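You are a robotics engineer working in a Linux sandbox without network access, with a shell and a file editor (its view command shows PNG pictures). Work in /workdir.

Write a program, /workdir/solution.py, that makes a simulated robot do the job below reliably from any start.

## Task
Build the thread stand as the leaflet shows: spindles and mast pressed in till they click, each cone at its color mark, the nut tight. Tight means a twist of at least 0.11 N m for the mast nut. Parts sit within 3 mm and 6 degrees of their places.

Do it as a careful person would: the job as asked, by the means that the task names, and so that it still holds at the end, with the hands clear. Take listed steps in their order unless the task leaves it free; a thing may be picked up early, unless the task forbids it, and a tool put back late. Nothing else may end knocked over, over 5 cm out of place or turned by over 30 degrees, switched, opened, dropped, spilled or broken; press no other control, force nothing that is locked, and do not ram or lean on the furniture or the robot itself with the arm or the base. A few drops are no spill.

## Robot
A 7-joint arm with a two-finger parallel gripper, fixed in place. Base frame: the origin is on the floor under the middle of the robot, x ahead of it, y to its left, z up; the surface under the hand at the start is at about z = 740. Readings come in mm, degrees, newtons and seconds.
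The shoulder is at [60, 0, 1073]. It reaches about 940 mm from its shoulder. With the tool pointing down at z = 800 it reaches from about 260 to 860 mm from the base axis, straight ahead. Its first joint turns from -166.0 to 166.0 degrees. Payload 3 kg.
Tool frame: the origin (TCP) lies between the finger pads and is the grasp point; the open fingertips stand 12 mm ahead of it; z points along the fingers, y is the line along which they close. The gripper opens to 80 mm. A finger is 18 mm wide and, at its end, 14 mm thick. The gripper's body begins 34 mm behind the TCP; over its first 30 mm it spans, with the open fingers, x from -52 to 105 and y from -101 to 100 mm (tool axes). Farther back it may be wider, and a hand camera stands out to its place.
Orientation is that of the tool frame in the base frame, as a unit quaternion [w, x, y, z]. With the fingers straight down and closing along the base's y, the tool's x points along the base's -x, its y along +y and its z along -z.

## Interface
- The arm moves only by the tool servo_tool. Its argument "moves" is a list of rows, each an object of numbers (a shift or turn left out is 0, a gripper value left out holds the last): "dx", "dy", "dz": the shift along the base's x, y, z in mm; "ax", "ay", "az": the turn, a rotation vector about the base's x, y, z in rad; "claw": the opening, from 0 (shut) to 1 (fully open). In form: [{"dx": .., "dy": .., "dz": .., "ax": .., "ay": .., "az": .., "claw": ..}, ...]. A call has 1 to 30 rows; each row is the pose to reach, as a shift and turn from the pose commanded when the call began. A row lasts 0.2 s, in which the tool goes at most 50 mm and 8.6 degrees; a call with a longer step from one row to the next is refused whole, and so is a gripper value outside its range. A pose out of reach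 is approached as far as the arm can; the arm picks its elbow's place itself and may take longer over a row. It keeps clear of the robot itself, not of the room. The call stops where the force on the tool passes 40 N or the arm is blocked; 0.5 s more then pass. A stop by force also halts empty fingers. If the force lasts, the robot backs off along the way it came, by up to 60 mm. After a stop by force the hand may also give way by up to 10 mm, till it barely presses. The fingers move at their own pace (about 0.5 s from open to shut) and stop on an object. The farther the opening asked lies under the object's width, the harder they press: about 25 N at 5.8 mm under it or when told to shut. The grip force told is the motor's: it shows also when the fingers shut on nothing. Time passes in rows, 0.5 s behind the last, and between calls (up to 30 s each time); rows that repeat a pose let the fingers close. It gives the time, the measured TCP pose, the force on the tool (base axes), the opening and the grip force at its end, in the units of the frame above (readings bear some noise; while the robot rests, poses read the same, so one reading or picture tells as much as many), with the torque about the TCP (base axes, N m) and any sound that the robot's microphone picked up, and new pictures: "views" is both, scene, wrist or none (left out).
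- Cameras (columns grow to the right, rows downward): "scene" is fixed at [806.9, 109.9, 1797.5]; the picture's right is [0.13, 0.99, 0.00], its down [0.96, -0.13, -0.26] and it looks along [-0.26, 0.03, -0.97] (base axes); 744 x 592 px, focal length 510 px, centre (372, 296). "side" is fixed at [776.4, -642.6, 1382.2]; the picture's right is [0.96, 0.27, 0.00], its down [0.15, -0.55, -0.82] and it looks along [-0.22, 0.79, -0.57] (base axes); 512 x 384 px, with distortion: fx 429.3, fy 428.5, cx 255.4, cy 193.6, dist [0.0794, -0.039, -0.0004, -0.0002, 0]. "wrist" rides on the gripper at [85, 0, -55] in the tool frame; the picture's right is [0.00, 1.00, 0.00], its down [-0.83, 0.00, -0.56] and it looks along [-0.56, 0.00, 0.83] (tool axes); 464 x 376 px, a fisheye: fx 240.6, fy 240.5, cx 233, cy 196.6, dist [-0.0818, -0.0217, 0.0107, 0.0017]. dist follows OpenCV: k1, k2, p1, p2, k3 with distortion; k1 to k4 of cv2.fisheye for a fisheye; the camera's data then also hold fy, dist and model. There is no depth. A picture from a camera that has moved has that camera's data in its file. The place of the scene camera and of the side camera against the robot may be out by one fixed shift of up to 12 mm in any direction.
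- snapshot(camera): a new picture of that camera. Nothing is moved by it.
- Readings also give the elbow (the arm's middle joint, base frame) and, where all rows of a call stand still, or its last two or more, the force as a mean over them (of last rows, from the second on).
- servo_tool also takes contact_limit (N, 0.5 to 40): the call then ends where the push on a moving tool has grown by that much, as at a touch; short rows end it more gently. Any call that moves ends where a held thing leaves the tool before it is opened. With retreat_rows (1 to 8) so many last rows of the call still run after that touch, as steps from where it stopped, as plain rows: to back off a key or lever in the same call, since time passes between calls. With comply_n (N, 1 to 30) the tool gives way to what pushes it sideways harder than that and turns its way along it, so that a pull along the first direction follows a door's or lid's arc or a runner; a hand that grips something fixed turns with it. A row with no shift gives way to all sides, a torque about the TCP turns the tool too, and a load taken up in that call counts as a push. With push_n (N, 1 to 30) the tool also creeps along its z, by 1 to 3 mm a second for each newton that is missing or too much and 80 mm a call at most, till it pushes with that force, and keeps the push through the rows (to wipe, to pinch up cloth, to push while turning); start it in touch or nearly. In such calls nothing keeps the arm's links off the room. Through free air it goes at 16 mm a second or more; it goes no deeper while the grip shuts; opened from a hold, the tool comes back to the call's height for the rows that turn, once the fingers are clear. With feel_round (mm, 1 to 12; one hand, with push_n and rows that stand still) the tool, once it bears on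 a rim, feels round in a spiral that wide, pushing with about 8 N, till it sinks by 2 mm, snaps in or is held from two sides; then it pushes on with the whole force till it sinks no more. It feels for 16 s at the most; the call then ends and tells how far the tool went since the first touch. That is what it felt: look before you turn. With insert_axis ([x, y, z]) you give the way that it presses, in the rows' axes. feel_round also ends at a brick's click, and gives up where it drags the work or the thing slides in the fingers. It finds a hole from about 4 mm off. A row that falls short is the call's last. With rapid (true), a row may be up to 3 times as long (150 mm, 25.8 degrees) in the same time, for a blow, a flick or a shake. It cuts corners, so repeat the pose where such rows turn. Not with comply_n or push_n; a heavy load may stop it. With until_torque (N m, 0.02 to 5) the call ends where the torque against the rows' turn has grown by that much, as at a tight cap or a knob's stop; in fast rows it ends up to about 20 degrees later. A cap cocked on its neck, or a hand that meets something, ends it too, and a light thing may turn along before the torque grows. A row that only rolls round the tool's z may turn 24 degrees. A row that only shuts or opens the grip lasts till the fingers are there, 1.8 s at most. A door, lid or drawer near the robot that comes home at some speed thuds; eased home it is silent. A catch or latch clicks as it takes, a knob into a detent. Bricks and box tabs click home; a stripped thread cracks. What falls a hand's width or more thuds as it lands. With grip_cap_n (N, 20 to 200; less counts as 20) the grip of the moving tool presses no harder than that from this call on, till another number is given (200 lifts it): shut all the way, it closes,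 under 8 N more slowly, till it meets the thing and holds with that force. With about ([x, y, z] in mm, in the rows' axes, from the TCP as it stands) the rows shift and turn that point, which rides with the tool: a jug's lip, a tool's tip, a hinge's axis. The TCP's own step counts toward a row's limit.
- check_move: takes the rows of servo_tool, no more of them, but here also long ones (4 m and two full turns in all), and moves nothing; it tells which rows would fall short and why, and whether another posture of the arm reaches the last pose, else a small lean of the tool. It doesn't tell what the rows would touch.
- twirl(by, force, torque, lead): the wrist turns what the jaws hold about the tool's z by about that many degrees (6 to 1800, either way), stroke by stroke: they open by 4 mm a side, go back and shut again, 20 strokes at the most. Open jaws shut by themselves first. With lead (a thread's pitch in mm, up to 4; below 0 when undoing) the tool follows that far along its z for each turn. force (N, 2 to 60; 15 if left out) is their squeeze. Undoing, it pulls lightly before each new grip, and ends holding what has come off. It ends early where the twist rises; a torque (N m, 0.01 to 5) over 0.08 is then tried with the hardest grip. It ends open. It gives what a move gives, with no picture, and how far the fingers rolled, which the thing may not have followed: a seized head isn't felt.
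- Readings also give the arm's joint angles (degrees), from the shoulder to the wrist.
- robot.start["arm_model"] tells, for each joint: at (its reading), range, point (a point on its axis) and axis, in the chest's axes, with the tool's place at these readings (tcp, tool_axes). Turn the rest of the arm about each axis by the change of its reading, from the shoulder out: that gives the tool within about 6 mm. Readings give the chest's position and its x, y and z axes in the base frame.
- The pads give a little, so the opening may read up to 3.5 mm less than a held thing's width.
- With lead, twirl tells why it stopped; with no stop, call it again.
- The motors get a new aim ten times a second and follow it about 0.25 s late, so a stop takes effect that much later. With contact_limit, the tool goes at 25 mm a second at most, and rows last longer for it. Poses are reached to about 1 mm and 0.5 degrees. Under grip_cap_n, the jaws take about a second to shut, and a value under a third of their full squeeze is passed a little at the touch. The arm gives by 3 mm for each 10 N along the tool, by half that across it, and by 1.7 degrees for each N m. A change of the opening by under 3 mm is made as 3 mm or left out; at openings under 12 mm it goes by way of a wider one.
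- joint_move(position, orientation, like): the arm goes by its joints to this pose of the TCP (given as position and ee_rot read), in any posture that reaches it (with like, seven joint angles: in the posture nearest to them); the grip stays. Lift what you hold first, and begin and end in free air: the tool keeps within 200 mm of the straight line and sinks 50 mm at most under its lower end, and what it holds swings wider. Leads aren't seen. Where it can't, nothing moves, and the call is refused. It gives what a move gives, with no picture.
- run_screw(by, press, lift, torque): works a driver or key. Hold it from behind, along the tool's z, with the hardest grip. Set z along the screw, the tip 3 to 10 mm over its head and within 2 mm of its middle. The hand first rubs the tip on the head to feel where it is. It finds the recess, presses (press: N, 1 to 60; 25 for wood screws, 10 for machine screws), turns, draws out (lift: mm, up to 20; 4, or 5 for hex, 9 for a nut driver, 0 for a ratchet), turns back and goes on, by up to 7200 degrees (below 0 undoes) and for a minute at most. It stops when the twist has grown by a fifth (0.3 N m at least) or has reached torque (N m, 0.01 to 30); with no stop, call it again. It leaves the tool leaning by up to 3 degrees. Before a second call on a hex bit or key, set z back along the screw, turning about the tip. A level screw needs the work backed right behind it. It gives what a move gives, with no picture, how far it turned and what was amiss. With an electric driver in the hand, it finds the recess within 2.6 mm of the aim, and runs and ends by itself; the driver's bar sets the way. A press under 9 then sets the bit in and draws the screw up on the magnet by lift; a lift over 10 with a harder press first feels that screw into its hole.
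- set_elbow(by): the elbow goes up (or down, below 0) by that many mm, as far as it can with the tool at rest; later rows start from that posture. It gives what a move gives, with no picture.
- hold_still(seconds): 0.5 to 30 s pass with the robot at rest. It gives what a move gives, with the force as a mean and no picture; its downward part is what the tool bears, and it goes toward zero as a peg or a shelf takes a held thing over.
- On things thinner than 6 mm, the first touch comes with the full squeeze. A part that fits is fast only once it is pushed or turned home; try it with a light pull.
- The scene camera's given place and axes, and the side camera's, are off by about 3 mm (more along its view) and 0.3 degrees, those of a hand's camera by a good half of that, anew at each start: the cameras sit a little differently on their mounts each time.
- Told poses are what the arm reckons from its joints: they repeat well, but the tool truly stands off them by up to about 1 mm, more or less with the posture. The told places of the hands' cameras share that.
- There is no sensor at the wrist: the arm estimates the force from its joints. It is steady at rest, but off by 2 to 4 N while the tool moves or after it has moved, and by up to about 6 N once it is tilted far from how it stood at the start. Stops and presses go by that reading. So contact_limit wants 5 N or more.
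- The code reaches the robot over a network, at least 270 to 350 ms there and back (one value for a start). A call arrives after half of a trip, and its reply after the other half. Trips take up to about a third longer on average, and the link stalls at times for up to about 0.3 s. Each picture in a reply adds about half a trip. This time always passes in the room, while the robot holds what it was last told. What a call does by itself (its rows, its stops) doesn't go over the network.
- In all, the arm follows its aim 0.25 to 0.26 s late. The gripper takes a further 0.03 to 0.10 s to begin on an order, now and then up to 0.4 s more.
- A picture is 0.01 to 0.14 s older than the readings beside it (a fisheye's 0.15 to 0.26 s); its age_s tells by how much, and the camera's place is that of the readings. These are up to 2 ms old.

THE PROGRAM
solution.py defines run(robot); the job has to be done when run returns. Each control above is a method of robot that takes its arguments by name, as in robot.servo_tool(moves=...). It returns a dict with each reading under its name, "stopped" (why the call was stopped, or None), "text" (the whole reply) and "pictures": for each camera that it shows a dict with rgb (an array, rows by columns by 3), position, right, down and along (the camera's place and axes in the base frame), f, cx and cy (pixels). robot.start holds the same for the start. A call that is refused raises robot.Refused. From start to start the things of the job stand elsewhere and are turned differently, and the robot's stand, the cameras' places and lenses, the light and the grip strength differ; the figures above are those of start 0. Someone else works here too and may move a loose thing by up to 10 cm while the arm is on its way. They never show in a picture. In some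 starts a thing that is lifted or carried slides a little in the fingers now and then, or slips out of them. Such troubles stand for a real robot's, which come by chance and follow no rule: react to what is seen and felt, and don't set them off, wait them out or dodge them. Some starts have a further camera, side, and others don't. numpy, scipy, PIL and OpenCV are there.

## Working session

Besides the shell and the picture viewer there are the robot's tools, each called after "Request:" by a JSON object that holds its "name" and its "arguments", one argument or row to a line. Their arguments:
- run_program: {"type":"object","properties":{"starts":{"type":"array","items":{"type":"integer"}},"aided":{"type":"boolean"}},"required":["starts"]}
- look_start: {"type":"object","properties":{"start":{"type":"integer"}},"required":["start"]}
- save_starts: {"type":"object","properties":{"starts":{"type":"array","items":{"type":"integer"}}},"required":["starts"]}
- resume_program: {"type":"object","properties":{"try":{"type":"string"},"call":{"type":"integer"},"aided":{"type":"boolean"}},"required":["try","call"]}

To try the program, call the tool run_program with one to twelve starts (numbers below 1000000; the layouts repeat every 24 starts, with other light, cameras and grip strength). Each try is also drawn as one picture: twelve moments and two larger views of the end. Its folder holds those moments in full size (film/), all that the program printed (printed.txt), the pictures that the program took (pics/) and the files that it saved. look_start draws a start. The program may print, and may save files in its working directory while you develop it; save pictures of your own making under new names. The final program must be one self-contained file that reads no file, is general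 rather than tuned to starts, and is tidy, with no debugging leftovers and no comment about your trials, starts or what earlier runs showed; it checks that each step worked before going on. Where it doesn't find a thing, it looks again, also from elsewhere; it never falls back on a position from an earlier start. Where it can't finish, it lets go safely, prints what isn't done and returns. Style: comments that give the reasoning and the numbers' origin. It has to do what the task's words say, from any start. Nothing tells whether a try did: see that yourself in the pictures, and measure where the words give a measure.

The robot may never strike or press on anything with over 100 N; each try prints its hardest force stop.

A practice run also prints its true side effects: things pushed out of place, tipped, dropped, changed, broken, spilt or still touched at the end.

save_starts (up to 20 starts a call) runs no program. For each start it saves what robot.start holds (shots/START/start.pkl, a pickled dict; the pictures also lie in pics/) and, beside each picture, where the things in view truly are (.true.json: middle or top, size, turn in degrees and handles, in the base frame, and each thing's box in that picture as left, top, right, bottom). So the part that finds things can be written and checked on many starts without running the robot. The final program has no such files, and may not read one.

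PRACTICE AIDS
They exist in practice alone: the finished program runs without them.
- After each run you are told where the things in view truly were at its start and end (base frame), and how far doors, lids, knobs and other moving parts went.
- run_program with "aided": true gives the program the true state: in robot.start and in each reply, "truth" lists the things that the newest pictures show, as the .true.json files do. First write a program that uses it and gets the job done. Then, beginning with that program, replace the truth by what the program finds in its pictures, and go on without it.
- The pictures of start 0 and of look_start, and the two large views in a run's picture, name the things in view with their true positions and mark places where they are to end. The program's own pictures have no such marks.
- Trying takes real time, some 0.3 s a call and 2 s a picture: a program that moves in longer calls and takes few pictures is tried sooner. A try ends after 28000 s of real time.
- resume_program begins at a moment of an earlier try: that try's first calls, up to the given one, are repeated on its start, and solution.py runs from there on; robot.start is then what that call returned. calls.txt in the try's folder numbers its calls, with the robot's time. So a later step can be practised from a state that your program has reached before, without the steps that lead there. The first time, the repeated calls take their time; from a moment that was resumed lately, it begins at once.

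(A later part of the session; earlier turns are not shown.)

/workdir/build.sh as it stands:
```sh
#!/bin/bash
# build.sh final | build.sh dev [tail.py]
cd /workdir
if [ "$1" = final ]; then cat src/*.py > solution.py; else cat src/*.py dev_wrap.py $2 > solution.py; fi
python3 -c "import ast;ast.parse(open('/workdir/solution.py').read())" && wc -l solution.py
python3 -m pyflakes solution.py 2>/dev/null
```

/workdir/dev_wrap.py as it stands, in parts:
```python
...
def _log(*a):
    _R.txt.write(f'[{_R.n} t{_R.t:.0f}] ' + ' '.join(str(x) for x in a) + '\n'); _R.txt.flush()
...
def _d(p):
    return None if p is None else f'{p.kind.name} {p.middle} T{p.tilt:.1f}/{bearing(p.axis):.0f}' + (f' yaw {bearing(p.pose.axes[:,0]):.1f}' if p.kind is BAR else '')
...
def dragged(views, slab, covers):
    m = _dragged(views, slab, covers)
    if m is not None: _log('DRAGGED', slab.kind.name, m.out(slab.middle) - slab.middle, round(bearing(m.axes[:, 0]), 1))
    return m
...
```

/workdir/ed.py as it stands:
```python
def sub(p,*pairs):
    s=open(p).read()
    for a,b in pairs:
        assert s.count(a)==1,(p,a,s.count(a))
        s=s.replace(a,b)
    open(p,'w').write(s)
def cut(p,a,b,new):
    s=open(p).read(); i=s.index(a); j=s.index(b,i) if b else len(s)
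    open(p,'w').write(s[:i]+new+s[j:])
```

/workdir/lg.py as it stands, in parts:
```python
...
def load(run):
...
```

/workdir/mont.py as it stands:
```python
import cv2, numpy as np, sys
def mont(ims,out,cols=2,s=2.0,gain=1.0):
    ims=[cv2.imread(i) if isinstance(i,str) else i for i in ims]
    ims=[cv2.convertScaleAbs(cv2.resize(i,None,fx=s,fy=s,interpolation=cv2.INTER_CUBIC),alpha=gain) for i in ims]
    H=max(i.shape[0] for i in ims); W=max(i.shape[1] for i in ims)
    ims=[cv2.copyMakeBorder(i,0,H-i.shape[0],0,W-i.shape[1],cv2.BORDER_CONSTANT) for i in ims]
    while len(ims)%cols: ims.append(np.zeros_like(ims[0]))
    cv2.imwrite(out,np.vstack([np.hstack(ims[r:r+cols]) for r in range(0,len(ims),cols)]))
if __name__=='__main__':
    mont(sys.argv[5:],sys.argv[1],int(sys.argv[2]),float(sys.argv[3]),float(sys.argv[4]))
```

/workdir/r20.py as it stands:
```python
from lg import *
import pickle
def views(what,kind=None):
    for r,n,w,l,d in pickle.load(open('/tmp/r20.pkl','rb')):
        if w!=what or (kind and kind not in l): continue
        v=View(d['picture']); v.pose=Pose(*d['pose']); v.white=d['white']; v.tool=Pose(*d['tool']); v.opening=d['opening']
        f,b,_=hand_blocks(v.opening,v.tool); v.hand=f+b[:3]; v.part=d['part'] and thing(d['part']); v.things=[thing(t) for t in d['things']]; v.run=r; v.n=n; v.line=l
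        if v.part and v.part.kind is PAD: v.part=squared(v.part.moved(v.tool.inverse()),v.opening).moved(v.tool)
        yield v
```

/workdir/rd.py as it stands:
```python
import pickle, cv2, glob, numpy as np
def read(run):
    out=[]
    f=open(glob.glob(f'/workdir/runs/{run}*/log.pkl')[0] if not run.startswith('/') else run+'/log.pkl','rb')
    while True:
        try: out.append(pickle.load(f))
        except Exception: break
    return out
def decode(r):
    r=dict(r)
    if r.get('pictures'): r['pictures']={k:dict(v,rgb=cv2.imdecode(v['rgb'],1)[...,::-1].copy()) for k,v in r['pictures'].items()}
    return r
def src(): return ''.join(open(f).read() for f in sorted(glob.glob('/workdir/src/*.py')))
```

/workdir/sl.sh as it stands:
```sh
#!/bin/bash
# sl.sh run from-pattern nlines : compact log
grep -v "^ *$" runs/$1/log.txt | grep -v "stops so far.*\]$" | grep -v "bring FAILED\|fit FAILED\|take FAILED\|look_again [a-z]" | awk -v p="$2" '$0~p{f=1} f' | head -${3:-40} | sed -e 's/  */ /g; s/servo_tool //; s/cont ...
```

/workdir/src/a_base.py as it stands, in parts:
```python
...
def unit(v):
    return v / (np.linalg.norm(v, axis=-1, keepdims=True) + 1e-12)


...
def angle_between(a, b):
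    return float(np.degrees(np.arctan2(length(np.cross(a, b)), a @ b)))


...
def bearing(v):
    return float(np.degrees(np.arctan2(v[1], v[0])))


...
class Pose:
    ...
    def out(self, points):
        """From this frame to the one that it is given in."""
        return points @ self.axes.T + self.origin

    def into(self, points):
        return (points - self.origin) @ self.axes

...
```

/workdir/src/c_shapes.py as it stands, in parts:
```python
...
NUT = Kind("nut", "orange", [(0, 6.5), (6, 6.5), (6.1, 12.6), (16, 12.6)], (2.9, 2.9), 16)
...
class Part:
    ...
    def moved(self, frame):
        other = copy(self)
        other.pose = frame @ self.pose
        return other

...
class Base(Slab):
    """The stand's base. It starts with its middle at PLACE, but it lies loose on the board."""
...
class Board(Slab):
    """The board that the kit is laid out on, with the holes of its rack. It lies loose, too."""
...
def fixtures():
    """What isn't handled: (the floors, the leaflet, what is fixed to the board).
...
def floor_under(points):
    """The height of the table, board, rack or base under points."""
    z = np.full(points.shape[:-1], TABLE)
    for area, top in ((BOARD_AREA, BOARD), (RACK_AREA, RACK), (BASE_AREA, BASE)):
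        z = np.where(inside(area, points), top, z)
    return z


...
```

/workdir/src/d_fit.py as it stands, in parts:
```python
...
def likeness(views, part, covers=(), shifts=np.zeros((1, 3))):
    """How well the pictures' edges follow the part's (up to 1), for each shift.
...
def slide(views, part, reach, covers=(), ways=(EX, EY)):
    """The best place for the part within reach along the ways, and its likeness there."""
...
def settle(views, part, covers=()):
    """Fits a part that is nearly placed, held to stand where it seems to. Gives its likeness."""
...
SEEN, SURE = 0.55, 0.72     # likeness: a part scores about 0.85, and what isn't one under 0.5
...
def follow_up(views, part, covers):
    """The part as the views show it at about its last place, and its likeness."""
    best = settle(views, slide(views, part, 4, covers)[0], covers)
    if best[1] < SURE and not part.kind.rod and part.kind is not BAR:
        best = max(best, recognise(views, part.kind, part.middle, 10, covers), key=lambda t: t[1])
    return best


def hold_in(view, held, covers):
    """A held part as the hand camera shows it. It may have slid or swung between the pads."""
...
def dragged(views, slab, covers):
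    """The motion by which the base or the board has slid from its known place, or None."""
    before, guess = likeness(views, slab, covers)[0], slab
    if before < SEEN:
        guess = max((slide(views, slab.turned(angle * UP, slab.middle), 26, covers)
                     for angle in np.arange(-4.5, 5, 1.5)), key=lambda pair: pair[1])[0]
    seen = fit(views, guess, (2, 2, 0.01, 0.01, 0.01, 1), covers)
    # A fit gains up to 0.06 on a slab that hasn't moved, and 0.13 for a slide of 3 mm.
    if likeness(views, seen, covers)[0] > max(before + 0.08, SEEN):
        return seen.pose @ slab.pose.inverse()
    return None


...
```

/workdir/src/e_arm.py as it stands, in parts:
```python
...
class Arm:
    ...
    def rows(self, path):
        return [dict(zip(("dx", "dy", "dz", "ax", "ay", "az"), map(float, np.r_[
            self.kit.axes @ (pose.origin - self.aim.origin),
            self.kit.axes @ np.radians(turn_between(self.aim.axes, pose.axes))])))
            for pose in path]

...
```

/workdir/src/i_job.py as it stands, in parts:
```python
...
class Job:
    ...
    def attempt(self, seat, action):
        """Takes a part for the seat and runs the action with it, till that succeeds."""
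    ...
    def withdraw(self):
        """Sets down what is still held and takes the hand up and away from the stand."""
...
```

```bash
cd /workdir && cat src/i_job.py src/z_run.py; cat src/f_space.py
```

```text
# ---------------------------------------------------------------------------- the job

def seats_for(colours):
    """The parts' seats in the leaflet's order."""
    spindles = [Part.standing(SPINDLE, hole - HOLE_DEPTH * UP) for hole in SPINDLE_HOLES]
    lower = Part.standing(LOWER_MAST, MAST_HOLE - HOLE_DEPTH * UP)
    upper = Part.standing(UPPER_MAST, lower.point(LOWER_MAST.height - HOLE_DEPTH))
    shoulder = upper.point(116)

    def on_spindles(kinds, height):
        return [Seat(Part.standing(kind, hole + height * UP), spindle)
                for kind, hole, spindle in zip(kinds, SPINDLE_HOLES, spindles)]

    return [*map(Seat, spindles[::-1]),     # the far hole first: none is carried over another
            *on_spindles([PAD] * 4, 0),
            *on_spindles([HOLDER] * 4, PAD.height + 1),
            Seat(lower),
            *on_spindles([CONES[colour] for colour in colours], PAD.height + 1),
            Seat(upper, lower),
            Seat(Bar(shoulder + BAR.height / 2 * UP), upper),
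            Seat(Part.standing(NUT, shoulder + BAR.height * UP), upper)]


def is_home(seen, seat):
    """Down within the 3 mm that the task allows and the bar square within half of its 6 degrees.

    A picture may be out by another 0.6 mm.
    """
    askew = abs(seen.pose.axes[:, 0] @ seat.part.pose.axes[:, 1]) > np.sin(np.radians(3))
    return seen.middle[2] - seat.part.middle[2] < 3.6 and not (seat.kind is BAR and askew)


class Job:
    """The leaflet's steps."""

    TRIES = 14      # for one part; freeing a fallen one and standing it up takes up to six

    def __init__(self, robot):
        self.robot = robot
        self.arm = Arm(robot)
        self.space = Space(self.arm)
        self.eyes = Eyes(self.space)
        self.hands = Hands(self.space, self.eyes)
        self.left = None        # the seats that are still empty
        self.lost = None        # a part that has gone missing, at its last known place
        self.has_lain = False   # whether the part in work was picked up lying

    def run(self):
        try:
            self.prepare()
            self.build()
            print("The thread stand is built.")
        except (Failed, self.robot.Refused) as trouble:
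            print(f"Stopped: {trouble}.")
            if self.left != []:
                names = [seat.kind.name for seat in self.left] if self.left else ["all parts"]
                print(f"Not fitted: {', '.join(names)}.")
        self.withdraw()

    def prepare(self):
        self.eyes.find_kit(self.robot.start["pictures"]["scene"])
        self.left = seats_for(self.eyes.read_marks())
        self.space.stand = [seat.part for seat in self.left]
        self.eyes.take_stock()
        # The hand fits between the leaflet and the base only while the base is bare, so the
        # bar is picked up early and waits on the table.
        self.attempt(next(seat for seat in self.left if seat.kind is BAR), self.park)

    def build(self):
        seats = list(self.left)
        for seat in seats:
            self.attempt(seat, self.fit)
            self.space.built.append(seat.part)
            self.left.remove(seat)
        # Turning the nut could have taken the bar along.
        bar = next(seat for seat in seats if seat.kind is BAR)
        self.space.built.remove(bar.part)
        seen = self.eyes.at_seat(bar, just_left=True)
        self.space.built.append(seen or bar.part)
        if seen is None or not is_home(seen, bar):
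            raise Failed("the guide bar is not square to the base")

    def attempt(self, seat, action):
        """Takes a part for the seat and runs the action with it, till that succeeds."""
        space, self.has_lain, failures = self.space, False, 0
        for count in range(self.TRIES):
            try:
                if self.lost is not None and self.find_lost(seat):
                    return
                # A hold gets two tries, but one on foam, which gives way in the fingers, only one.
                spent = failures >= (1 if seat.kind is PAD else 2)
                if space.load is not None and (spent or space.load.kind is not seat.kind):
                    failures = 0
                    self.hands.set_down()
                if space.load is None:
                    failures = 0
                    self.fetch(seat, first=count == 0)
                if space.load is not None and action(seat):
                    return
            except Hopeless:
                raise
            except Failed as trouble:
                print(f"{seat.kind.name}: {trouble}")
                failures += 1
                self.recover(trouble)
        raise Hopeless(f"the {seat.kind.name} could not be fitted")

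    def find_lost(self, seat):
        """Looks for the lost part. True if it has slid down its rod into the seat by itself."""
        lost, seen = self.lost, None
        if (lost.kind is seat.kind and not seat.kind.rod and seat.onto in self.space.built
                and length((lost.middle - seat.part.middle)[:2]) < 60):
            seen = self.eyes.at_seat(seat, just_left=False)
        if seen is None:
            self.eyes.search(lost.kind, lost)       # if it isn't found now, then when it is needed
        elif seat.kind is NUT or not is_home(seen, seat):
            self.space.loose.append(seen)
        self.lost = None
        return seen is not None and seen not in self.space.loose

    def fetch(self, seat, first):
        """Takes a part for the seat, or makes room for that.

        At the first try it is the easiest one. Later it is the one that was last set down or
        found again, as that may lie in the way.
        """
        def effort(part):
            options = self.space.ranked(self.hands.grasps(part, seat), part.kind.width + 12, part)
            return next(options, [99])[0]

        if not (any(part.kind is seat.kind for part in self.space.loose)
                or self.eyes.search(seat.kind)):
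            raise Hopeless(f"no {seat.kind.name} is to be seen")
        parts = [part for part in self.space.loose if part.kind is seat.kind]
        part = min(parts, key=effort) if first else parts[-1]
        self.has_lain |= part.tilt > 35
        try:
            self.hands.take(part, seat)
        except Blocked as blocked:
            self.hands.make_room(blocked.part)

    def recover(self, trouble):
        """Gets the hand clear after a step that failed."""
        arm, space = self.arm, self.space
        if isinstance(trouble, Lost):
            self.lost = trouble.part
        if isinstance(trouble, Slipped) and space.load and not self.hands.clamp(space.load.kind):
            self.lost, space.load = space.load.moved(arm.pose), None
            arm.grip(self.hands.width + 20)
        arm.follow(line(arm.aim, arm.pose.shifted(40 * UP), 10))

    def park(self, _):
        self.hands.set_down()
        return True

    def fit(self, seat):
        """Puts the held part in its seat. False if it had to be set down for a better hold."""
        brought = self.hands.bring(seat)
        if brought is None:
            self.hands.set_down()
            return False
        way = self.press_in if seat.kind.rod else self.screw_on if seat.kind is NUT else self.slip_on
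        way(seat, *brought)
        return True

    def press_in(self, seat, goal, _):
        """Presses a spindle or mast into its hole till it clicks."""
        arm, space = self.arm, self.space
        clicked = self.hands.into_hole(goal)
        # The catch takes up to 25 N, for which the arm gives by 8 mm.
        for limit in (28, 34):
            if not clicked:
                arm.feel(arm.aim.shifted(-(max(arm.above(goal), 0) + 11) * UP), limit, 3)
                clicked = arm.clicked
        if not clicked and self.has_lain and seat.kind is not LOWER_MAST and arm.above(goal) < 3:
            # Its ends look much alike, but only the foot takes the catch.
            space.load = flipped(space.load)
            raise Failed("it went all the way in without a click, so it is upside down")
        self.hands.let_go()
        if not clicked:     # a new hold, straight from above, presses better
            raise Lost("it did not click", seat.part)

    def slip_on(self, seat, goal, short):
        """Threads a pad, holder, cone or the bar on its rod and sees that it is down."""
        arm, goal = self.arm, goal.shifted(short * UP)
        # The rod has to widen the hole of a pinched pad, which would only tip if it felt round.
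        down = arm.lower(goal, 9 if seat.kind is PAD else 6, 4, 5)
        if not down and seat.kind is not PAD:
            arm.feel_round(8)
            down = arm.lower(arm.aim.at_height(goal.origin[2]), 9, 5)
        if not down:
            raise Failed("it did not go on")
        self.hands.let_go()
        seen = self.eyes.at_seat(seat, just_left=True)
        if seen is None:
            raise Lost("it is not on its rod", seat.part)
        if not is_home(seen, seat):
            self.space.loose.append(seen)
            raise Failed("it does not sit right")

    def screw_on(self, seat, goal, _):
        """Sets the nut on the stud and turns it till it is tight."""
        arm = self.arm
        if not arm.lower(goal, 6, seat.entry - 1.5, 3):      # the stud's thread begins 2.5 mm down
            arm.feel_round(6)
        for _ in range(3):
            tight, on_nut = self.tighten(), arm.aim
            self.hands.let_go()
            seen = self.eyes.at_seat(seat, just_left=True)
            if seen is None:
                raise Lost("it is not on the stud", seat.part)
            if tight and is_home(seen, seat):
                return
            # Its thread may have taken, so it is not lifted off but turned again where it is.
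            self.space.travel(on_nut.shifted(30 * UP))
            arm.feel(on_nut.shifted(-1 * UP), 6)
        raise Hopeless("the nut does not get tight")

    def tighten(self):
        """Turns the nut, which takes six turns of 1 mm pitch. True once it holds the torque."""
        arm = self.arm
        for _ in range(5):
            # 0.15 N m leaves a margin over the 0.11 asked for.
            reply = arm.note(self.robot.twirl(by=720, force=15, torque=0.15, lead=1.0))
            arm.aim = arm.pose
            if "rose to the torque" in reply["text"]:
                return True
        return False

    def withdraw(self):
        """Sets down what is still held and takes the hand up and away from the stand."""
        arm, space = self.arm, self.space
        troubles = (Failed, self.robot.Refused)
        if space.load is not None:
            with suppress(*troubles):
                self.hands.set_down()
        try:
            if space.load is not None:      # no spot was found: onto whatever is under it
                arm.feel(arm.aim.at_height(TABLE), 6)
                self.hands.let_go()
            if not (arm.wound_up and space.unwind()):
                space.travel(space.resting_pose())
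        except troubles as trouble:
            print(f"The hand could not withdraw: {trouble}.")


def run(robot):
    Job(robot).run()


# ---------------------------------------------------------------------------- room to move

CAMERA = np.array([85.0, 0.0, -55.0])       # the hand camera's place in the tool's frame


@lru_cache(maxsize=None)
def hand_skin(opening):
    """Points on the fingers and on the rest of the hand, closer together than a rod is thick."""
    fingers, body, camera = hand_blocks(opening)
    rest = np.vstack([block.skin(7.5) for block in body + camera])
    return np.vstack([block.skin(5) for block in fingers]), rest[rest[:, 2] > -119]


class NoView(Failed):
    """The hand camera can't be brought to see a place."""


class Relief:
    """For each place on the table, the height of the tallest thing within a margin of it."""

    STEP, CORNER, SIZE = 4.0, np.array([-800, -700]), np.array([400, 300])

    def __init__(self, things, margin):
        heights = floor_under(self.CORNER + self.STEP * np.moveaxis(np.indices(self.SIZE), 0, 2))
        points = np.vstack([thing.skin(self.STEP) for thing in things])
        np.maximum.at(heights, self.cells(points), points[:, 2])
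        self.heights = cv2.dilate(heights.astype(np.float32), disc(margin / self.STEP))

    def cells(self, points):
        index = np.rint((points[:, :2] - self.CORNER) / self.STEP).astype(int)
        return tuple(np.clip(index, 0, self.SIZE - 1).T)

    def rise_for(self, points):
        """How far the points have to rise to be over everything."""
        return float((self.heights[self.cells(points)] - points[:, 2]).max())


class Space:
    """What stands where, and the moves that keep the hand and its load clear of it."""

    REACHED_HEIGHT = 980.0      # up to here the hand can rise from every pose that is chosen

    def __init__(self, arm):
        self.arm = arm
        self.floors, self.leaflet, on_board = fixtures()
        self.fixed = [self.leaflet, *on_board]
        self.base = Base(Base.PLACE)
        self.stand = []         # the parts as they are to sit on the base
        self.loose, self.built = [], []     # parts that lie about, and those in their seats
        self.load = None        # what the hand holds, in the tool's frame

    def covers(self, but=None):
        """What may hide a part or be in its way."""
        return self.fixed + [part for part in self.loose + self.built if part is not but]

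    def move_stand(self, motion):
        for thing in [self.base, self.floors[2], *self.stand]:
            thing.pose = motion @ thing.pose

    def room(self, pose, opening, taken=None, floors=True):
        """The hand's clearance from what stands about; below 0 where it can't go.

        Only the fingers may come close to the floors (table, board, base) and to the thing
        that is to be taken.
        """
        fingers, rest = (pose.out(points) for points in hand_skin(round(opening)))
        wrist = pose.origin - np.outer(np.arange(125, 260, 25), pose.axes[:, 2])
        others = self.covers(taken)
        near = self.floors + [taken] * (taken is not None)
        if floors and (clearance(fingers, near, 1) < 0.6 or clearance(rest, near, 3) < 2.5):
            return -1.0
        room = clearance(fingers, others, 30) - 1.5
        if room > 0:
            room = clearance(rest, others, room + 3) - 3
        return min(room, clearance(wrist, others + self.floors, 90) - 52)

    def ranked(self, options, opening, taken=None, rise=0):
        """Yields the options (cost, pose, ...) that the arm can take, best first.

        The pose has to be in reach from above, too. Less than 20 mm of room adds to the cost.
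        """
        options, waiting = sorted(options, key=lambda option: option[0]), []
        for first in range(0, len(options), 40):
            some = options[first:first + 40]
            poses = [option[1].at_height(max(z, option[1].origin[2] + up))
                     for option in some
                     for z, up in ((0, 0), (870, rise), (self.REACHED_HEIGHT, rise))]
            reached, wrists, elbows = self.arm.reaches(poses)
            for i, option in enumerate(some):
                while waiting and waiting[0][0] <= option[0]:
                    yield heapq.heappop(waiting)[2]
                if not reached[3 * i:3 * i + 3].all():
                    continue
                forearm = np.linspace(wrists[3 * i], elbows[3 * i], 8)
                room = min(self.room(option[1], opening, taken),
                           clearance(forearm, self.floors + self.covers(), 100) - 70)
                if room > 0:
                    crowding = 6 * max(0.0, 1 - room / 20) ** 2
                    heapq.heappush(waiting, (option[0] + crowding, first + i, option))
        while waiting:
            yield heapq.heappop(waiting)[2]

    def best(self, options, opening, taken=None, rise=0):
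        """The best option that the robot confirms it can get to from here, or None."""
        for may_unwind in (True, False):
            option = None
            for option in islice(self.ranked(options, opening, taken, rise), 10):
                path = self.route(option[1].shifted(rise * UP), opening)
                if path and self.arm.could_follow(path + [option[1]]):
                    return option
            if not (option and may_unwind and self.arm.wound_up and self.unwind()):
                break
        return None

    def resting_pose(self, away=400, twist=0):
        """A pose high over the table in the arm's present direction, the fingers down."""
        shoulder = self.arm.shoulder
        side = bearing(self.arm.aim.origin - shoulder)
        return Pose(shoulder + away * compass(side), hand_down(side + twist)).at_height(1120)

    def unwind(self):
        """Rises as far as it can and frees the wrist by a move of the joints. True if it could."""
        arm = self.arm
        rises = (line(arm.aim, arm.aim.at_height(z), Arm.CAREFUL)
                 for z in np.arange(1100, arm.aim.origin[2], -50))
        arm.follow(next(filter(arm.could_follow, rises), []))

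        def room_to(goal):
            return min(self.room(pose, arm.opening) for pose in arm.joint_path(goal)[1:])

        goals = [self.resting_pose(*way) for way in product((400, 500, 330), (0, 60, 120, -60))]
        for goal in filter(lambda goal: room_to(goal) > 0, sorted(goals, key=room_to, reverse=True)):
            with suppress(arm.robot.Refused):
                arm.go_by_joints(goal)
                return True
        return False

    def turning_cost(self, pose):
        """A small cost for turning the hand far, or near to the end of its last joint."""
        twist, now = (posture(p, self.arm.shoulder)[0] for p in (pose, self.arm.aim))
        return abs(twist - now) / 200 + (abs(twist - 45) / 130) ** 4

    def ascent(self, pose, z):
        """Corners of the way from a pose up to a height; the stretched arm is drawn in on top."""
        top = pose.at_height(max(z, pose.origin[2]))
        if top.origin[2] <= max(self.REACHED_HEIGHT, pose.origin[2]):
            return [pose, top]
        inward = unit((self.arm.shoulder - top.origin) * [1, 1, 0])
        tops = [top.shifted(inward * step) for step in (0, 30, 60, 100, 150)]
        drawn_in = self.arm.reaches(tops)[0].argmax()
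        bend = pose.at_height(max(self.REACHED_HEIGHT, pose.origin[2]))
        return [pose, bend, tops[drawn_in]] if drawn_in else [pose, top]

    def route(self, goal, opening):
        """Rows that lead to the goal, or None."""
        return (self.load and self.low_route(goal, opening)) or self.high_route(goal, opening)

    def low_route(self, goal, opening):
        """Rows that carry the load low over open ground, where a slip does the least harm."""
        start, shoulder = self.arm.aim, self.arm.shoulder
        relief, load = Relief(self.covers(), 14), self.load.skin(8)
        wrist = Block((-45, 45, -45, 45, -260, -120)).skin(15)
        points = np.vstack([*hand_skin(round(opening)), wrist, load])
        a, b = start.origin, goal.origin
        first, last = posture(start, shoulder), posture(goal, shoulder)
        ways = [np.array([a, b])] + [
            np.array([a, [a[0] + share * (b[0] - a[0]), lane, 0], [b[0], lane, 0], b])
            for lane, share in product((-127, -170, -205, -240), (0, 0.35, 0.7))]
        routes = []
        for corners in ways:
            marks = np.r_[0, np.linalg.norm(np.diff(corners[:, :2], axis=0), axis=1).cumsum()]
            shares = np.linspace(0, 1, int(max(marks[-1] / 9, length(last - first) / 4)) + 2)
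            x, y = (np.interp(shares * marks[-1], marks, corners[:, k]) for k in (0, 1))
            poses = [pose_in(first + share * (last - first), np.array([*place, 0]), shoulder)
                     for share, *place in zip(shares, x, y)]
            # 18 mm leave room for the load to slide in the fingers.
            z = np.array([relief.rise_for(pose.out(points)) + 18 for pose in poses])
            z[0], z[-1] = max(z[0], a[2]), max(z[-1], b[2])
            # It skips short dips, and climbs by two in one at most so that it cuts no corners.
            z = grey_closing(z, 11, mode="nearest")
            z = (z - 2 * max(marks[-1], 40) * abs(shares[:, None] - shares)).max(axis=1)
            poses = [start, *map(Pose.at_height, poses, z), goal]
            routes.append((fall_risk(poses, load), poses))
        for _, poses in sorted(routes, key=lambda route: route[0])[:5]:
            rows = [*line(start, poses[1], 28), *chain(poses[1:-1], 28), *line(poses[-2], goal, 20)]
            if self.arm.reaches(rows)[0].all():
                return rows
        return None

    def high_route(self, goal, opening):
        """Rows that go up, swing across at the least safe height and come down at the goal."""
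        start, shoulder = self.arm.aim, self.arm.shoulder
        load = self.load.skin(8) if self.load is not None else None
        speed = Arm.FAST if load is None else 0.8 * Arm.FAST
        z = min(max(start.origin[2], goal.origin[2]), self.REACHED_HEIGHT)
        if length((goal.origin - start.origin)[:2]) > 130:
            # Loose things may have been moved since they were seen; the tallest is a cone.
            points = np.vstack([*hand_skin(round(opening)), *[load] * (load is not None)])
            hanging = max(-(points @ pose.axes[2]).min() for pose in (start, goal))
            z = max(z, BOARD + CONES["red"].height + 20 + hanging)
        for z in np.arange(z, 1200, 20):
            up, down = self.ascent(start, z), self.ascent(goal, z)[::-1]
            across = up[1:] + arc(up[-1], down[0], shoulder, 22) + down[:-1]
            if all(self.room(pose, opening, floors=False) > 12
                   and (load is None or clearance(pose.out(load), self.covers(), 16) > 15)
                   for pose in across):
                legs = [*[line(a, b, speed) for a, b in zip(up, up[1:])],
                        arc(up[-1], down[0], shoulder, speed),
                        *[line(a, b, 0.7 * speed) for a, b in zip(down, down[1:])]]
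                return [pose for leg in legs for pose in leg]
        return None

    def travel(self, goal, opening=None):
        path = self.route(goal, max(self.arm.opening, opening or 0))
        if path is None:
            raise Failed("no clear way for the hand")
        self.arm.move(path, opening)

    def view_of(self, target, distance, heading, slant=10.0):
        """Takes a picture of the target from as near to this way as the arm can.

        The slant is that of the line of sight, from straight down toward the heading.
        """
        options = []
        for turned, tilt, more, farther in product(
                (0, 20, -20, 45, -45, 90, -90, 135, -135, 180), (0, 20, -20, 40), (0, 15, 30),
                (0, 50, 110)):
            # The camera sees from just behind the tool's z to 55 degrees ahead of it.
            if -4 <= slant + more - tilt <= 46:
                axes, angle = hand_down(heading + turned, tilt), np.radians(slant + more)
                eye = target + (distance + farther) * (
                    np.cos(angle) * UP - np.sin(angle) * compass(heading + turned))
                options.append((abs(turned) / 30 + abs(tilt) / 12 + more / 15 + farther / 40,
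                                Pose(eye - axes @ CAMERA, axes)))
        option = self.best(options, 80 if self.load is None else self.arm.opening)
        if option is None:
            raise NoView("there is no place to look from")
        self.travel(option[1])
        return self.arm.look()


def fall_risk(poses, load):
    """A measure of how badly a load could fall on its way through the poses.

    The height of the fall counts, most over the stand. So do the table's edge and the narrow
    gap between the base and the leaflet, where the hand could hardly get at it.
    """
    lowest = np.array([points[points[:, 2].argmin()] for points in (p.out(load) for p in poses)])
    fall = (lowest[:, 2] - floor_under(lowest)) * np.where(inside(BASE_AREA, lowest, 15), 3, 1)
    harm = (40 + fall + 120 * inside((-220, 220, -100, 200), lowest)
            + 120 * ~inside(TABLE_AREA, lowest, -80))
    return harm[1:] @ np.linalg.norm(np.diff([pose.origin for pose in poses], axis=0), axis=1)
```

```bash
cd /workdir && cat > /tmp/p.py <<'E'
from r20 import *
import time,re
fl,leaf,onb=fixtures(); fixed=[leaf,*onb]
t=time.time(); n=0; rows=[]
for v in views('check_load'):
    base=Base(Base.PLACE); cov=fixed+v.things+([v.part] if v.part else [])
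    before=likeness([v],base,cov)[0]
    m=dragged([v],base,cov); n+=1
    rows.append(before)
    if m is not None: print(v.run,v.n,v.part.kind.name,round(before,2),m.out(base.middle)-base.middle,round(bearing(m.axes[:,0]),1))
print(n,time.time()-t,np.percentile(rows,[0,5,25,50,90])*100)
E
OMP_NUM_THREADS=1 python3 - < /tmp/p.py; sed -n '/^class Slab/,/^def fixtures/p' src/c_shapes.py
```

```text
120 313 foam pad 0.63 [ 0.8 -1.8  0. ] -0.8
120 321 foam pad 0.55 [ 0.6 -1.7  0. ] -0.8
120 369 foam pad 0.54 [ 0.6 -1.9 -0. ] -0.8
120 421 cone holder 0.72 [ 0.7 -2.3  0. ] -1.3
120 481 cone holder 0.79 [ 1. -2.  0.] -0.6
120 550 cone holder 0.59 [ 1.4 -2.7  0. ] -1.2
120 637 lower mast 0.3 [  8.9 -21.2  -0. ] 1.9
120 659 lower mast 0.03 [  7.  -21.8  -0. ] 1.6
246 81.36979675292969 [ 2.7  9.8 57.3 76.3 90.4]
class Slab(Part):
    """A long flat part with rounded corners and with holes. Its pose has x along it."""

    KIND = BLOCK = HOLES = RADII = CORNER = None

    def __init__(self, middle, heading=0.0):
        super().__init__(self.KIND, middle)
        self.pose, self.extent = Pose(middle, turn(UP * heading)), length(self.BLOCK.half)

    def distance(self, points):
        return self.BLOCK.distance(self.pose.into(points))

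    def skin(self, spacing):
        return self.pose.out(self.BLOCK.skin(spacing))

    def outline(self, eye):
        eye, half, spacing, rows = self.pose.into(eye), self.BLOCK.half, self.extent / 26, []
        for along, side, level in product((0, 1), (-1, 1), (-1, 1)):
            in_sight = int(side * eye[1 - along] > half[1 - along]) + int(level * eye[2] > half[2])
            straight = half[along] - self.CORNER
            for t in np.arange(-straight, straight + 0.1, spacing / (1 + 2 * along)):
                point = half * [side, side, level]
                point[along] = t
                rows += [np.r_[point, np.eye(3)[along], in_sight == 1]] * (in_sight > 0)
        for hole, radius in zip(self.HOLES * [1, 1, np.sign(eye[2])], self.RADII):
            rows += [np.r_[hole + radius * compass(a), compass(a + 90), 1] for a in range(0, 360, 24)]
        rows = np.array(rows)
        return self.pose.out(rows[:, :3]), rows[:, 3:6] @ self.pose.axes.T, rows[:, 6] > 0


class Bar(Slab):
    """The guide bar, with the hole for the stud and four thread eyes."""

    KIND, BLOCK, CORNER = BAR, Block((-130, 130, -11, 11, -4, 4)), 5
    HOLES = np.array([[x, 0.0, 4.0] for x in (0, -112.5, -37.5, 37.5, 112.5)])
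    RADII = (3.5, 2.3, 2.3, 2.3, 2.3)


class Base(Slab):
    """The stand's base. It starts with its middle at PLACE, but it lies loose on the board."""

    PLACE = np.array([0.0, -113.0, (BOARD + BASE) / 2])
    KIND = Kind("base", "white", [(0, 50), (22, 50)], (0, 0), None)
    BLOCK, CORNER = Block((-152.1, 152.1, -50.2, 50.2, -11, 11)), 12
    HOLES, RADII = BASE_HOLES - PLACE, [4.25] * 5


class Board(Slab):
    """The board that the kit is laid out on, with the holes of its rack. It lies loose, too."""

    PLACE = np.array([0.0, -125.2, (TABLE + BOARD) / 2])
    KIND = Kind("board", None, [(0, 160), (9, 160)], (0, 0), None)
    BLOCK, CORNER = Block((-409.4, 409.4, -159.7, 159.7, -4.5, 4.5)), 8
    HOLES, RADII = RACK_HOLES - PLACE, [4.25] * 6


class Seat:
    """Where a part belongs: the part as it sits there, and the rod that it goes onto or into."""

    def __init__(self, part, onto=None):
        self.part, self.kind, self.onto = part, part.kind, onto
        # How far it sinks from the first touch on.
        self.entry = (HOLE_DEPTH if part.kind.rod
                      else onto.point(onto.kind.height)[2] - part.point(0)[2])


def hand_blocks(opening, frame=IDENTITY):
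    """The gripper in the tool's frame: (fingers, body, hand camera).

    The sizes are the stated ones, told apart into boxes from pictures of the hand.
    """
    fingers = []
    for side in (-1, 1):
        for inner, outer, z in ((0, 14, (-5, 12)), (2, 20, (-20, -5)), (4, 26, (-34, -20))):
            y = sorted(side * (opening / 2 + v) for v in (inner, outer))
            fingers.append(Block((-9.5, 9.5, *y, *z), frame))
    body = [Block(limits, frame) for limits in (
        (-20.5, 20.5, -101, 101, -66, -41), (-30, 30, -103, 103, -120, -66),
        (-20.5, 20.5, -92, 92, -41, -34), (-52, -30, -16, 16, -87, -42))]
    return fingers, body, [Block((30, 110, -16, 16, -95, -47), frame)]


def fixtures():
```

```bash
cd /workdir && ls runs | tail -14; (time python3 - 48 < t2.py) 2>&1 | tail -30
```

```text
019_start116
019_start117
020_start120
020_start121
020_start122
020_start123
020_start124
020_start125
020_start126
020_start127
020_start128
020_start129
020_start130
020_start131
took guide bar [  0.   0. 765.] 0 h180 l16 sl 0 | set [-500. -190.  744.] 0 h-90 l0
took spindle [-265.   -10.   794.5] 0 h-150 l0 sl 0 | Traceback (most recent call last):
  File "<stdin>", line 34, in <module>
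  File "<string>", line 2389, in build
  File "<string>", line 2415, in attempt
  File "<string>", line 2475, in fit
  File "<stdin>", line 27, in bring
  File "<string>", line 2134, in bring
TypeError: ds.Eyes.follow_base() argument after * must be an iterable, not NoneType

real	0m8.631s
user	0m7.751s
sys	0m0.266s
```

```bash
cd /workdir && cat t2.py | head -40; grep -n "SEARCH\|FAILED" runs/020_start1*/log.txt | grep -v "bring FAILED\|fit FAILED\|take FAILED" | cut -c1-170 | sed 's/runs.020_start//; s/.log.txt:[0-9]*//' | head -60
```

```text
# dry run of planning with the fake robot and pictures replaced by a perfect eye
from ds import *
from fake import Fake
import time,sys
s=int(sys.argv[1]); V=load(s); L=read(f'009_start{s}'); k=[k for n,k,r in L if n=='tag'][0]
f=Fake(0); f.start=decode(L[0][2]); f.p=np.array(f.start['position'],float); f.R=Rotation.from_quat(np.roll(f.start['ee_rot'],-1))
j=Job(f); j.arm.set_frame(Pose(*k['kit']).at_height(0)); sp=j.space
T={(t['name'],tuple(t['centre'])):t for v in V if v.name in('survey','marks') for t in v.truth}
for t in T.values():
    kd=kind_of(t['name'])
    if kd and kd is not SPINDLE:
        tl=np.radians(t['tilt']); sp.loose.append(Part(kd,t['at'],np.cos(tl)*UP+np.sin(tl)*(EY if t['at'][1]>0 else -EY)))
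sp.loose+=[Part.standing(SPINDLE,[x,-10,749]) for x in (-385,-345,-305,-265)]+[Part.standing(LOWER_MAST,[-225,-10,751]),Part.standing(UPPER_MAST,[-185,-10,751]),Bar([0,0,765.]),Part.standing(NUT,[300,-260,749])]
E=j.eyes; E.look_at=lambda p,h:(sp.view_of(p.point(p.kind.grip),130,h,5) and p,[]); E.look_again=lambda p,v:p; E.check_load=lambda:None; E.at_seat=lambda t,just_left:t.part
f.twirl=lambda **k:dict(f.rep(),text='rose to the torque')
old=f.servo_tool
def servo(moves,**k):
    r=old(moves,**k); r['finger_force']=25; r['text']='heard: snap'
    if moves[0].get('claw')==0: f.op=r['opening']=j.hands.width-1
    return r
f.servo_tool=servo
def hl(p): h,l=heading_and_lean(p.axes); return f'h{h:.0f} l{length(l):.0f}'
ot=Hands.take
def take(s,p,seat): ot(s,p,seat); print('took',p.kind.name,p.middle,round(p.tilt),hl(s.arm.pose),'sl',round(slant_of(sp.load,np.eye(3))),end=' | ')
Hands.take=take
ob=Hands.bring
def bring(s,*a): r=ob(s,*a); print(r and (hl(r[0]),r[1]),f't{f.t:.0f} cpu{time.process_time():.0f}'); return r
Hands.bring=bring
osd=Hands.set_down
def sd(s,avoid=None): osd(s,avoid); r=sp.loose[-1]; print('set',r.middle,round(r.tilt),hl(s.arm.pose)); return r
Hands.set_down=sd
j.left=seats_for(('yellow','green','red','blue'))
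#GO
j.attempt(j.left[-2],j.park); j.build(); j.withdraw()
120:[351 t585] SEARCH foam pad [146.9 -98.5 774.9] T3.2/144
120:[602 t989] SEARCH lower mast [-222.7  -97.1  763.9] T99.2/-89
120:[683 t1132] look_at FAILED Lost it isn't where it was last seen lower mast [170.8  25.1 755.8] T90.0/5
120:[715 t1225] look_at FAILED Lost it isn't where it was last seen lower mast [-347.3  -58.2  756.1] T99.8/176
120:[762 t1355] look_at FAILED Lost it isn't where it was last seen lower mast [-248.6 -318.4  768. ] T98.7/2
120:[771 t1401] look_at FAILED Lost it isn't where it was last seen lower mast [-240.5 -326.2  761.3] T97.0/-2
120:[778 t1444] look_at FAILED Lost it isn't where it was last seen lower mast [-482.3 -133.   746.8] T90.0/88
120:[778 t1444] SEARCH False
120:[809 t1551] look_at FAILED Lost it isn't where it was last seen lower mast [-347.   -55.8  752.3] T95.1/177
120:[815 t1595] look_at FAILED Lost it isn't where it was last seen lower mast [   8.3 -195.5  776. ] T78.4/-172
120:[857 t1720] look_at FAILED Lost it isn't where it was last seen lower mast [-269.5 -317.7  772.6] T94.1/2
120:[864 t1765] look_at FAILED Lost it isn't where it was last seen lower mast [-216.  -329.6  748.8] T86.9/1
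120:[864 t1765] SEARCH False
122:[407 t613] make_room FAILED Failed the arm was stopped: out of reach cone holder [ -35.9 -244.   767.9] T0.0/0
122:[469 t644] make_room FAILED Failed the arm was stopped: out of reach cone holder [ -35.9 -244.   767.9] T0.0/0
122:[531 t674] make_room FAILED Failed the arm was stopped: out of reach cone holder [ -35.9 -244.   767.9] T0.0/0
122:[593 t705] make_room FAILED Failed the arm was stopped: out of reach cone holder [ -35.9 -244.   767.9] T0.0/0
122:[655 t735] make_room FAILED Failed the arm was stopped: out of reach cone holder [ -35.9 -244.   767.9] T0.0/0
122:[717 t766] make_room FAILED Failed the arm was stopped: out of reach cone holder [ -35.9 -244.   767.9] T0.0/0
122:[779 t796] make_room FAILED Failed the arm was stopped: out of reach cone holder [ -35.9 -244.   767.9] T0.0/0
122:[841 t826] make_room FAILED Failed the arm was stopped: out of reach cone holder [ -35.9 -244.   767.9] T0.0/0
122:[903 t856] make_room FAILED Failed the arm was stopped: out of reach cone holder [ -35.9 -244.   767.9] T0.0/0
122:[965 t886] make_room FAILED Failed the arm was stopped: out of reach cone holder [ -35.9 -244.   767.9] T0.0/0
122:[1027 t917] make_room FAILED Failed the arm was stopped: out of reach cone holder [ -35.9 -244.   767.9] T0.0/0
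122:[1089 t947] make_room FAILED Failed the arm was stopped: out of reach cone holder [ -35.9 -244.   767.9] T0.0/0
122:[1151 t978] make_room FAILED Failed the arm was stopped: out of reach cone holder [ -35.9 -244.   767.9] T0.0/0
124:[100 t194] SEARCH spindle [  46.1 -213.1  753. ] T90.0/-3
125:[243 t418] SEARCH foam pad [-307.4 -156.9  752.5] T0.0/147
125:[271 t461] look_at FAILED Lost it isn't where it was last seen foam pad [203.5  12.3 759.4] T36.5/91
125:[284 t500] look_at FAILED Lost it isn't where it was last seen foam pad [  68.2 -122.   796.1] T65.1/-163
125:[311 t557] SEARCH foam pad [-278.1   45.4  749.5] T11.4/87
125:[630 t1050] SEARCH guide bar [-501.2 -111.6  745.1] T0.1/92 yaw -89.9
126:[100 t197] SEARCH spindle [   3.8 -122.6  775. ] T90.0/5
126:[303 t510] SEARCH foam pad [-282.7 -179.8  752.6] T0.0/-138
127:[236 t400] look_at FAILED Lost it isn't where it was last seen foam pad [-360.4 -201.1  743.9] T4.0/82
127:[274 t473] SEARCH foam pad [-345.8   48.3  749.6] T12.4/91
```

```bash
cd /workdir && sed -i 's/E.check_load=lambda:None;/E.check_load=lambda:(0,0); E.follow_base=lambda *a:None;/; s/^#GO/sp.stand=[t.part for t in j.left]\n#GO/' t2.py && (python3 - 48 < t2.py) 2>&1 | tail -5 | cut -c1-200
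cat > /tmp/p.py <<'E'
from lg import *
import time,re
fl,leaf,onb=fixtures(); fixed=[leaf,*onb]
for run in (120,124,125,126,127):
    V=load(f'020_start{run}'); ks=sorted(V)
    # runs of three or more looks without a load and from high up: sweeps
    groups=[];cur=[]
    for k in ks:
        v=V[k]
        if v.part is None and v.pose.origin[2]>940 and (not cur or k-cur[-1]<=5): cur.append(k)
        else:
            if len(cur)>=3: groups.append(cur)
            cur=[k] if v.part is None and v.pose.origin[2]>940 else []
    for g in groups:
        for gg in ([g[:3],g[3:]] if len(g)>8 else [g]):
            vs=[V[k] for k in gg]; b=Board(Board.PLACE); cov=fixed+vs[0].things; t=time.time()
            before=likeness(vs,b,cov)[0]; m=dragged(vs,b,cov)
            print(run,gg[0],len(gg),round(before,2),m and (m.out(b.middle)-b.middle,round(bearing(m.axes[:,0]),1),round(likeness(vs,b.moved(m),cov)[0],2)),round(time.time()-t,1))
E
OMP_NUM_THREADS=1 python3 - < /tmp/p.py
```

```text
Traceback (most recent call last):
  File "<stdin>", line 35, in <module>
  File "<string>", line 2558, in withdraw
  File "<string>", line 1181, in wound_up
IndexError: index 4 is out of bounds for axis 0 with size 0
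120 12 3 0.5 None 1.3
120 33 6 0.7 None 1.6
120 342 3 0.81 None 0.9
120 582 3 0.27 (array([  7.1, -18.8,  -0. ]), 2.6, np.float64(0.71)) 2.2
120 671 3 0.35 (array([  6.6, -19.7,  -0. ]), 2.6, np.float64(0.64)) 2.0
120 686 8 0.31 (array([  6.9, -19.1,  -0. ]), 2.7, np.float64(0.72)) 5.7
120 718 3 0.55 (array([ 2.2, -2. , -0. ]), -0.2, np.float64(0.64)) 1.0
120 727 9 0.4 (array([  6.6, -19.4,  -0. ]), 2.6, np.float64(0.76)) 6.2
120 781 8 0.32 (array([  7.1, -18.8,  -0. ]), 2.6, np.float64(0.72)) 5.8
120 818 3 0.51 (array([  7.5, -20.2,  -0. ]), 2.6, np.float64(0.89)) 2.0
120 827 9 0.39 (array([  6.8, -19.2,  -0. ]), 2.6, np.float64(0.76)) 6.7
124 12 3 0.46 None 1.3
124 33 6 0.63 None 1.5
124 88 3 0.75 None 0.9
125 33 6 0.68 None 1.6
125 234 3 0.78 None 1.0
125 275 3 0.57 None 0.9
125 287 8 0.76 None 2.5
125 621 3 0.82 None 1.1
126 33 6 0.61 None 2.1
126 88 3 0.74 None 1.5
126 294 3 0.76 None 0.8
127 12 3 0.54 None 1.3
127 33 6 0.68 None 1.6
127 240 3 0.78 None 1.0
127 250 8 0.77 None 2.6
```

```bash
cd /workdir && python3 - <<'E'
from ed import *
sub('src/d_fit.py',("    if before < SEEN:\n        guess = max((slide(views, slab","    if before < SURE:\n        guess = max((slide(views, slab"))
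E
OMP_NUM_THREADS=1 python3 - < /tmp/p.py | awk '{print $1,$2,$4,$5,$6,$7,$8,$9}' | grep -v None &
cat > /tmp/p2.py <<'E'
from r20 import *
import time,re
fl,leaf,onb=fixtures(); fixed=[leaf,*onb]
for v in views('check_load'):
    base=Base(Base.PLACE); cov=fixed+v.things+([v.part] if v.part else [])
    m=dragged([v],base,cov)
    if m is not None: print(v.run,v.n,v.part.kind.name,m.out(base.middle)-base.middle,round(bearing(m.axes[:,0]),1))
print('pads')
for v in views('check_load','foam pad'):
    s=hold_in(v,v.part,fixed+v.things)
    if s is not v.part: print(v.run,v.n,round(likeness([v],v.part,[])[0],2),round(likeness([v],s,[])[0],2),v.tool.into(s.middle)-v.tool.into(v.part.middle),round(angle_between(s.axis,v.part.axis)))
print('nuts')
A={v.run:v for v in views('look_at','nut')}; 
for v in views('look_again','nut'):
    a=A[v.run]; nut=min((t for t in a.things if t.kind is NUT),key=lambda t:0); cov=fixed+[t for t in a.things if t is not nut]
    p,sc=follow_up([a],nut,cov)
    sight=unit(p.middle-a.pose.origin); q=slide([a,v],p,9,cov,(sight,))[0]; q,s2=settle([a,v],q,cov)
    print(v.run,p.middle,round(p.tilt),round(sc,2),q.middle,round(q.tilt),round(s2,2),floor_under(q.middle))
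E
OMP_NUM_THREADS=1 python3 - < /tmp/p2.py > /tmp/o2.txt; wait; cat /tmp/o2.txt
```

```text
120 582 0.27 (array([ 7.1, -18.8, -0. ]),
120 671 0.35 (array([ 6.6, -19.7, -0. ]),
120 686 0.31 (array([ 6.9, -19.1, -0. ]),
120 718 0.55 (array([ 6.7, -20.6, -0. ]),
120 727 0.4 (array([ 6.6, -19.4, -0. ]),
120 781 0.32 (array([ 7.1, -18.8, -0. ]),
120 818 0.51 (array([ 7.5, -20.2, -0. ]),
120 827 0.39 (array([ 6.8, -19.2, -0. ]),
120 313 foam pad [ 0.8 -1.8  0. ] -0.9
120 321 foam pad [ 0.6 -1.7  0. ] -0.8
120 369 foam pad [ 0.6 -1.9 -0. ] -0.8
120 421 cone holder [ 0.7 -2.3  0. ] -1.3
120 481 cone holder [ 1. -2.  0.] -0.6
120 550 cone holder [ 1.4 -2.7  0. ] -1.2
120 637 lower mast [  8.9 -21.2  -0. ] 1.9
120 659 lower mast [  7.  -21.8  -0. ] 1.6
pads
120 254 0.19 0.5 [-3.2 -0.  -6.8] 30
124 266 0.27 0.74 [-1.5 -0.  -2. ] 0
nuts
121 [ 219.6 -244.2  757.1] 0 0.94 [ 219.6 -244.3  756.8] 0 0.93 749.0
123 [ 269.2 -237.5  757.3] 0 0.94 [ 269.3 -237.6  757. ] 0 0.93 749.0
124 [ 219.9 -245.   757.3] 0 0.94 [ 220.  -244.9  757.1] 0 0.93 749.0
125 [ 163.5 -221.5  757.3] 0 0.94 [ 163.6 -221.6  756.6] 0 0.93 749.0
126 [ 220.2 -245.1  757.2] 0 0.94 [ 220.2 -245.1  756.9] 0 0.93 749.0
127 [ 141.1 -234.5  757.2] 0 0.91 [ 140.7 -234.5  757. ] 0 0.9 749.0
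128 [ 250.3 -249.7  757.2] 0 0.93 [ 250.3 -249.7  756.9] 0 0.93 749.0
129 [ 255.9 -241.2  757.1] 0 0.93 [ 255.8 -241.3  757.3] 0 0.92 749.0
130 [ 155.8 -228.   757.2] 0 0.94 [ 155.9 -228.   757.2] 0 0.93 749.0
131 [ 270.  -246.7  757.1] 0 0.95 [ 270.  -246.7  756.9] 0 0.92 749.0
```

```bash
cd /workdir && ./sl.sh 020_start122 "^.33[0-9] " 14 170; python3 mkres.py 020_start122 346 && cat > tail_x.py <<'E'

def after(job):
    _log('angles', job.arm.angles, 'load', _d(job.space.load))
    for seat in job.left[:2]:
        job.attempt(seat, job.fit); job.space.built.append(seat.part); job.left.remove(seat)
        _log('angles', job.arm.angles)
    job.withdraw()
E
./build.sh dev "tail_res.py tail_x.py"
```

```text
[331] look_at holder [-50.6 -332.4 753.2] T93.8/-89 L 0.89 was [0.4 -0.8 1. ] 
[339] {'lim': 7} z 760.4 F [-0.6 0. -0.7] op 45.9 []
[341] TOOK holder head 91 lean 16 slant -80 op 26.9 23.2 load [1.3 -0. 7.9]
[341] brought holder None
[344] {'lim': 5} z 785.2 F [-0.7 -1.7 -0.8] op 26.9 ['stopped in row 8: touch']
[346] SET DOWN holder [-35.9 -244. 767.9] T0.0/0 head -150 lean 58
[346] not built holder 
[407] {} z 828.8 F [0.6 0.7 -0.6] op 0.0 ['out of reach, approached as far as the arm can: row 9 (row 9: joint 6, 7 at its end (1 is at the shoulder)']
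[407] make_room FAILED Failed the arm was stopped: out of reach holder [-35.9 -244. 767.9] T0.0/0
[408] {} z 836.5 F [-0.3 -1. -0.8] op 0.0 ['out of reach, approached as far as the arm can: row 2 (row 2: joint 6, 7 at its end (1 is at the shoulder)']
[469] {} z 834.6 F [0.2 0.5 -0.6] op 0.0 ['out of reach, approached as far as the arm can: row 3 (row 3: joint 6, 7 at its end (1 is at the shoulder)']
[469] make_room FAILED Failed the arm was stopped: out of reach holder [-35.9 -244. 767.9] T0.0/0
[470] {} z 842.1 F [0.5 0.7 -1.1] op 0.0 ['out of reach, approached as far as the arm can: row 2 (row 2: joint 6, 7 at its end (1 is at the shoulder)']
[531] {} z 841.4 F [0. -0.3 -0.6] op 0.0 ['out of reach, approached as far as the arm can: row 3 (row 3: joint 6, 7 at its end (1 is at the shoulder)']
2693 solution.py
```

Request:
{"name": "resume_program", "arguments": {
  "try": "020_start122",
  "call": 346
}}

```text
start 122: the program ran to its end; ended at 676 s after 69 calls; force stops 0; side effects: none; picture: runs/021_start122/film.png
truly, at the start (base frame, mm): foam pad middle [291.0, 610.0, 753.0], turned -45.0 degrees; cone holder middle [328.0, 341.0, 768.0], turned -68.0 degrees; yellow thread cone middle [745.0, 62.0, 802.0], turned 164.0 degrees; foam pad middle [379.0, 516.0, 753.0], turned 96.0 degrees; cone holder middle [212.0, 479.0, 768.0], turned -73.0 degrees; green thread cone middle [730.0, 214.0, 802.0], turned -45.0 degrees; foam pad middle [138.0, 536.0, 753.0], turned 101.0 degrees; cone holder middle [332.0, 220.0, 754.0], turned 139.0 degrees; red thread cone middle [655.0, 139.0, 802.0], turned -45.0 degrees; foam pad middle [278.0, 411.0, 753.0], turned -104.0 degrees; cone holder middle [585.0, 115.0, 768.0], turned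 10.0 degrees; blue thread cone middle [858.0, 129.0, 802.0], turned 15.0 degrees; thread guide bar middle [602.0, 419.0, 765.0], turned -45.0 degrees; spindle middle [323.0, 684.0, 794.0], turned -45.0 degrees; spindle middle [351.0, 655.0, 794.0], turned -45.0 degrees; spindle middle [380.0, 627.0, 794.0], turned -45.0 degrees
truly, at the end (base frame, mm): foam pad middle [486.0, 356.0, 775.0], turned -29.0 degrees; cone holder middle [487.0, 355.0, 799.0], turned -67.0 degrees; yellow thread cone middle [745.0, 62.0, 802.0], turned 164.0 degrees; foam pad middle [539.0, 303.0, 775.0], turned 125.0 degrees; cone holder middle [433.0, 408.0, 799.0], turned -103.0 degrees; green thread cone middle [730.0, 214.0, 802.0], turned -45.0 degrees; foam pad middle [592.0, 249.0, 775.0], turned 56.0 degrees; cone holder middle [593.0, 249.0, 799.0], turned -132.0 degrees; red thread cone middle [656.0, 139.0, 802.0], turned -45.0 degrees; foam pad middle [433.0, 408.0, 775.0], turned -124.0 degrees; cone holder middle [539.0, 302.0, 799.0], turned 40.0 degrees; blue thread cone middle [859.0, 129.0, 802.0], turned 15.0 degrees; thread guide bar middle [820.0, -69.0, 744.0], turned -135.0 degrees; spindle middle [592.0, 249.0, 800.0], turned -91.0 degrees; spindle middle [486.0, 355.0, 800.0], turned -76.0 degrees; spindle middle [539.0, 302.0, 800.0], turned -77.0 degrees
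calls 415 time 676 real 217
```

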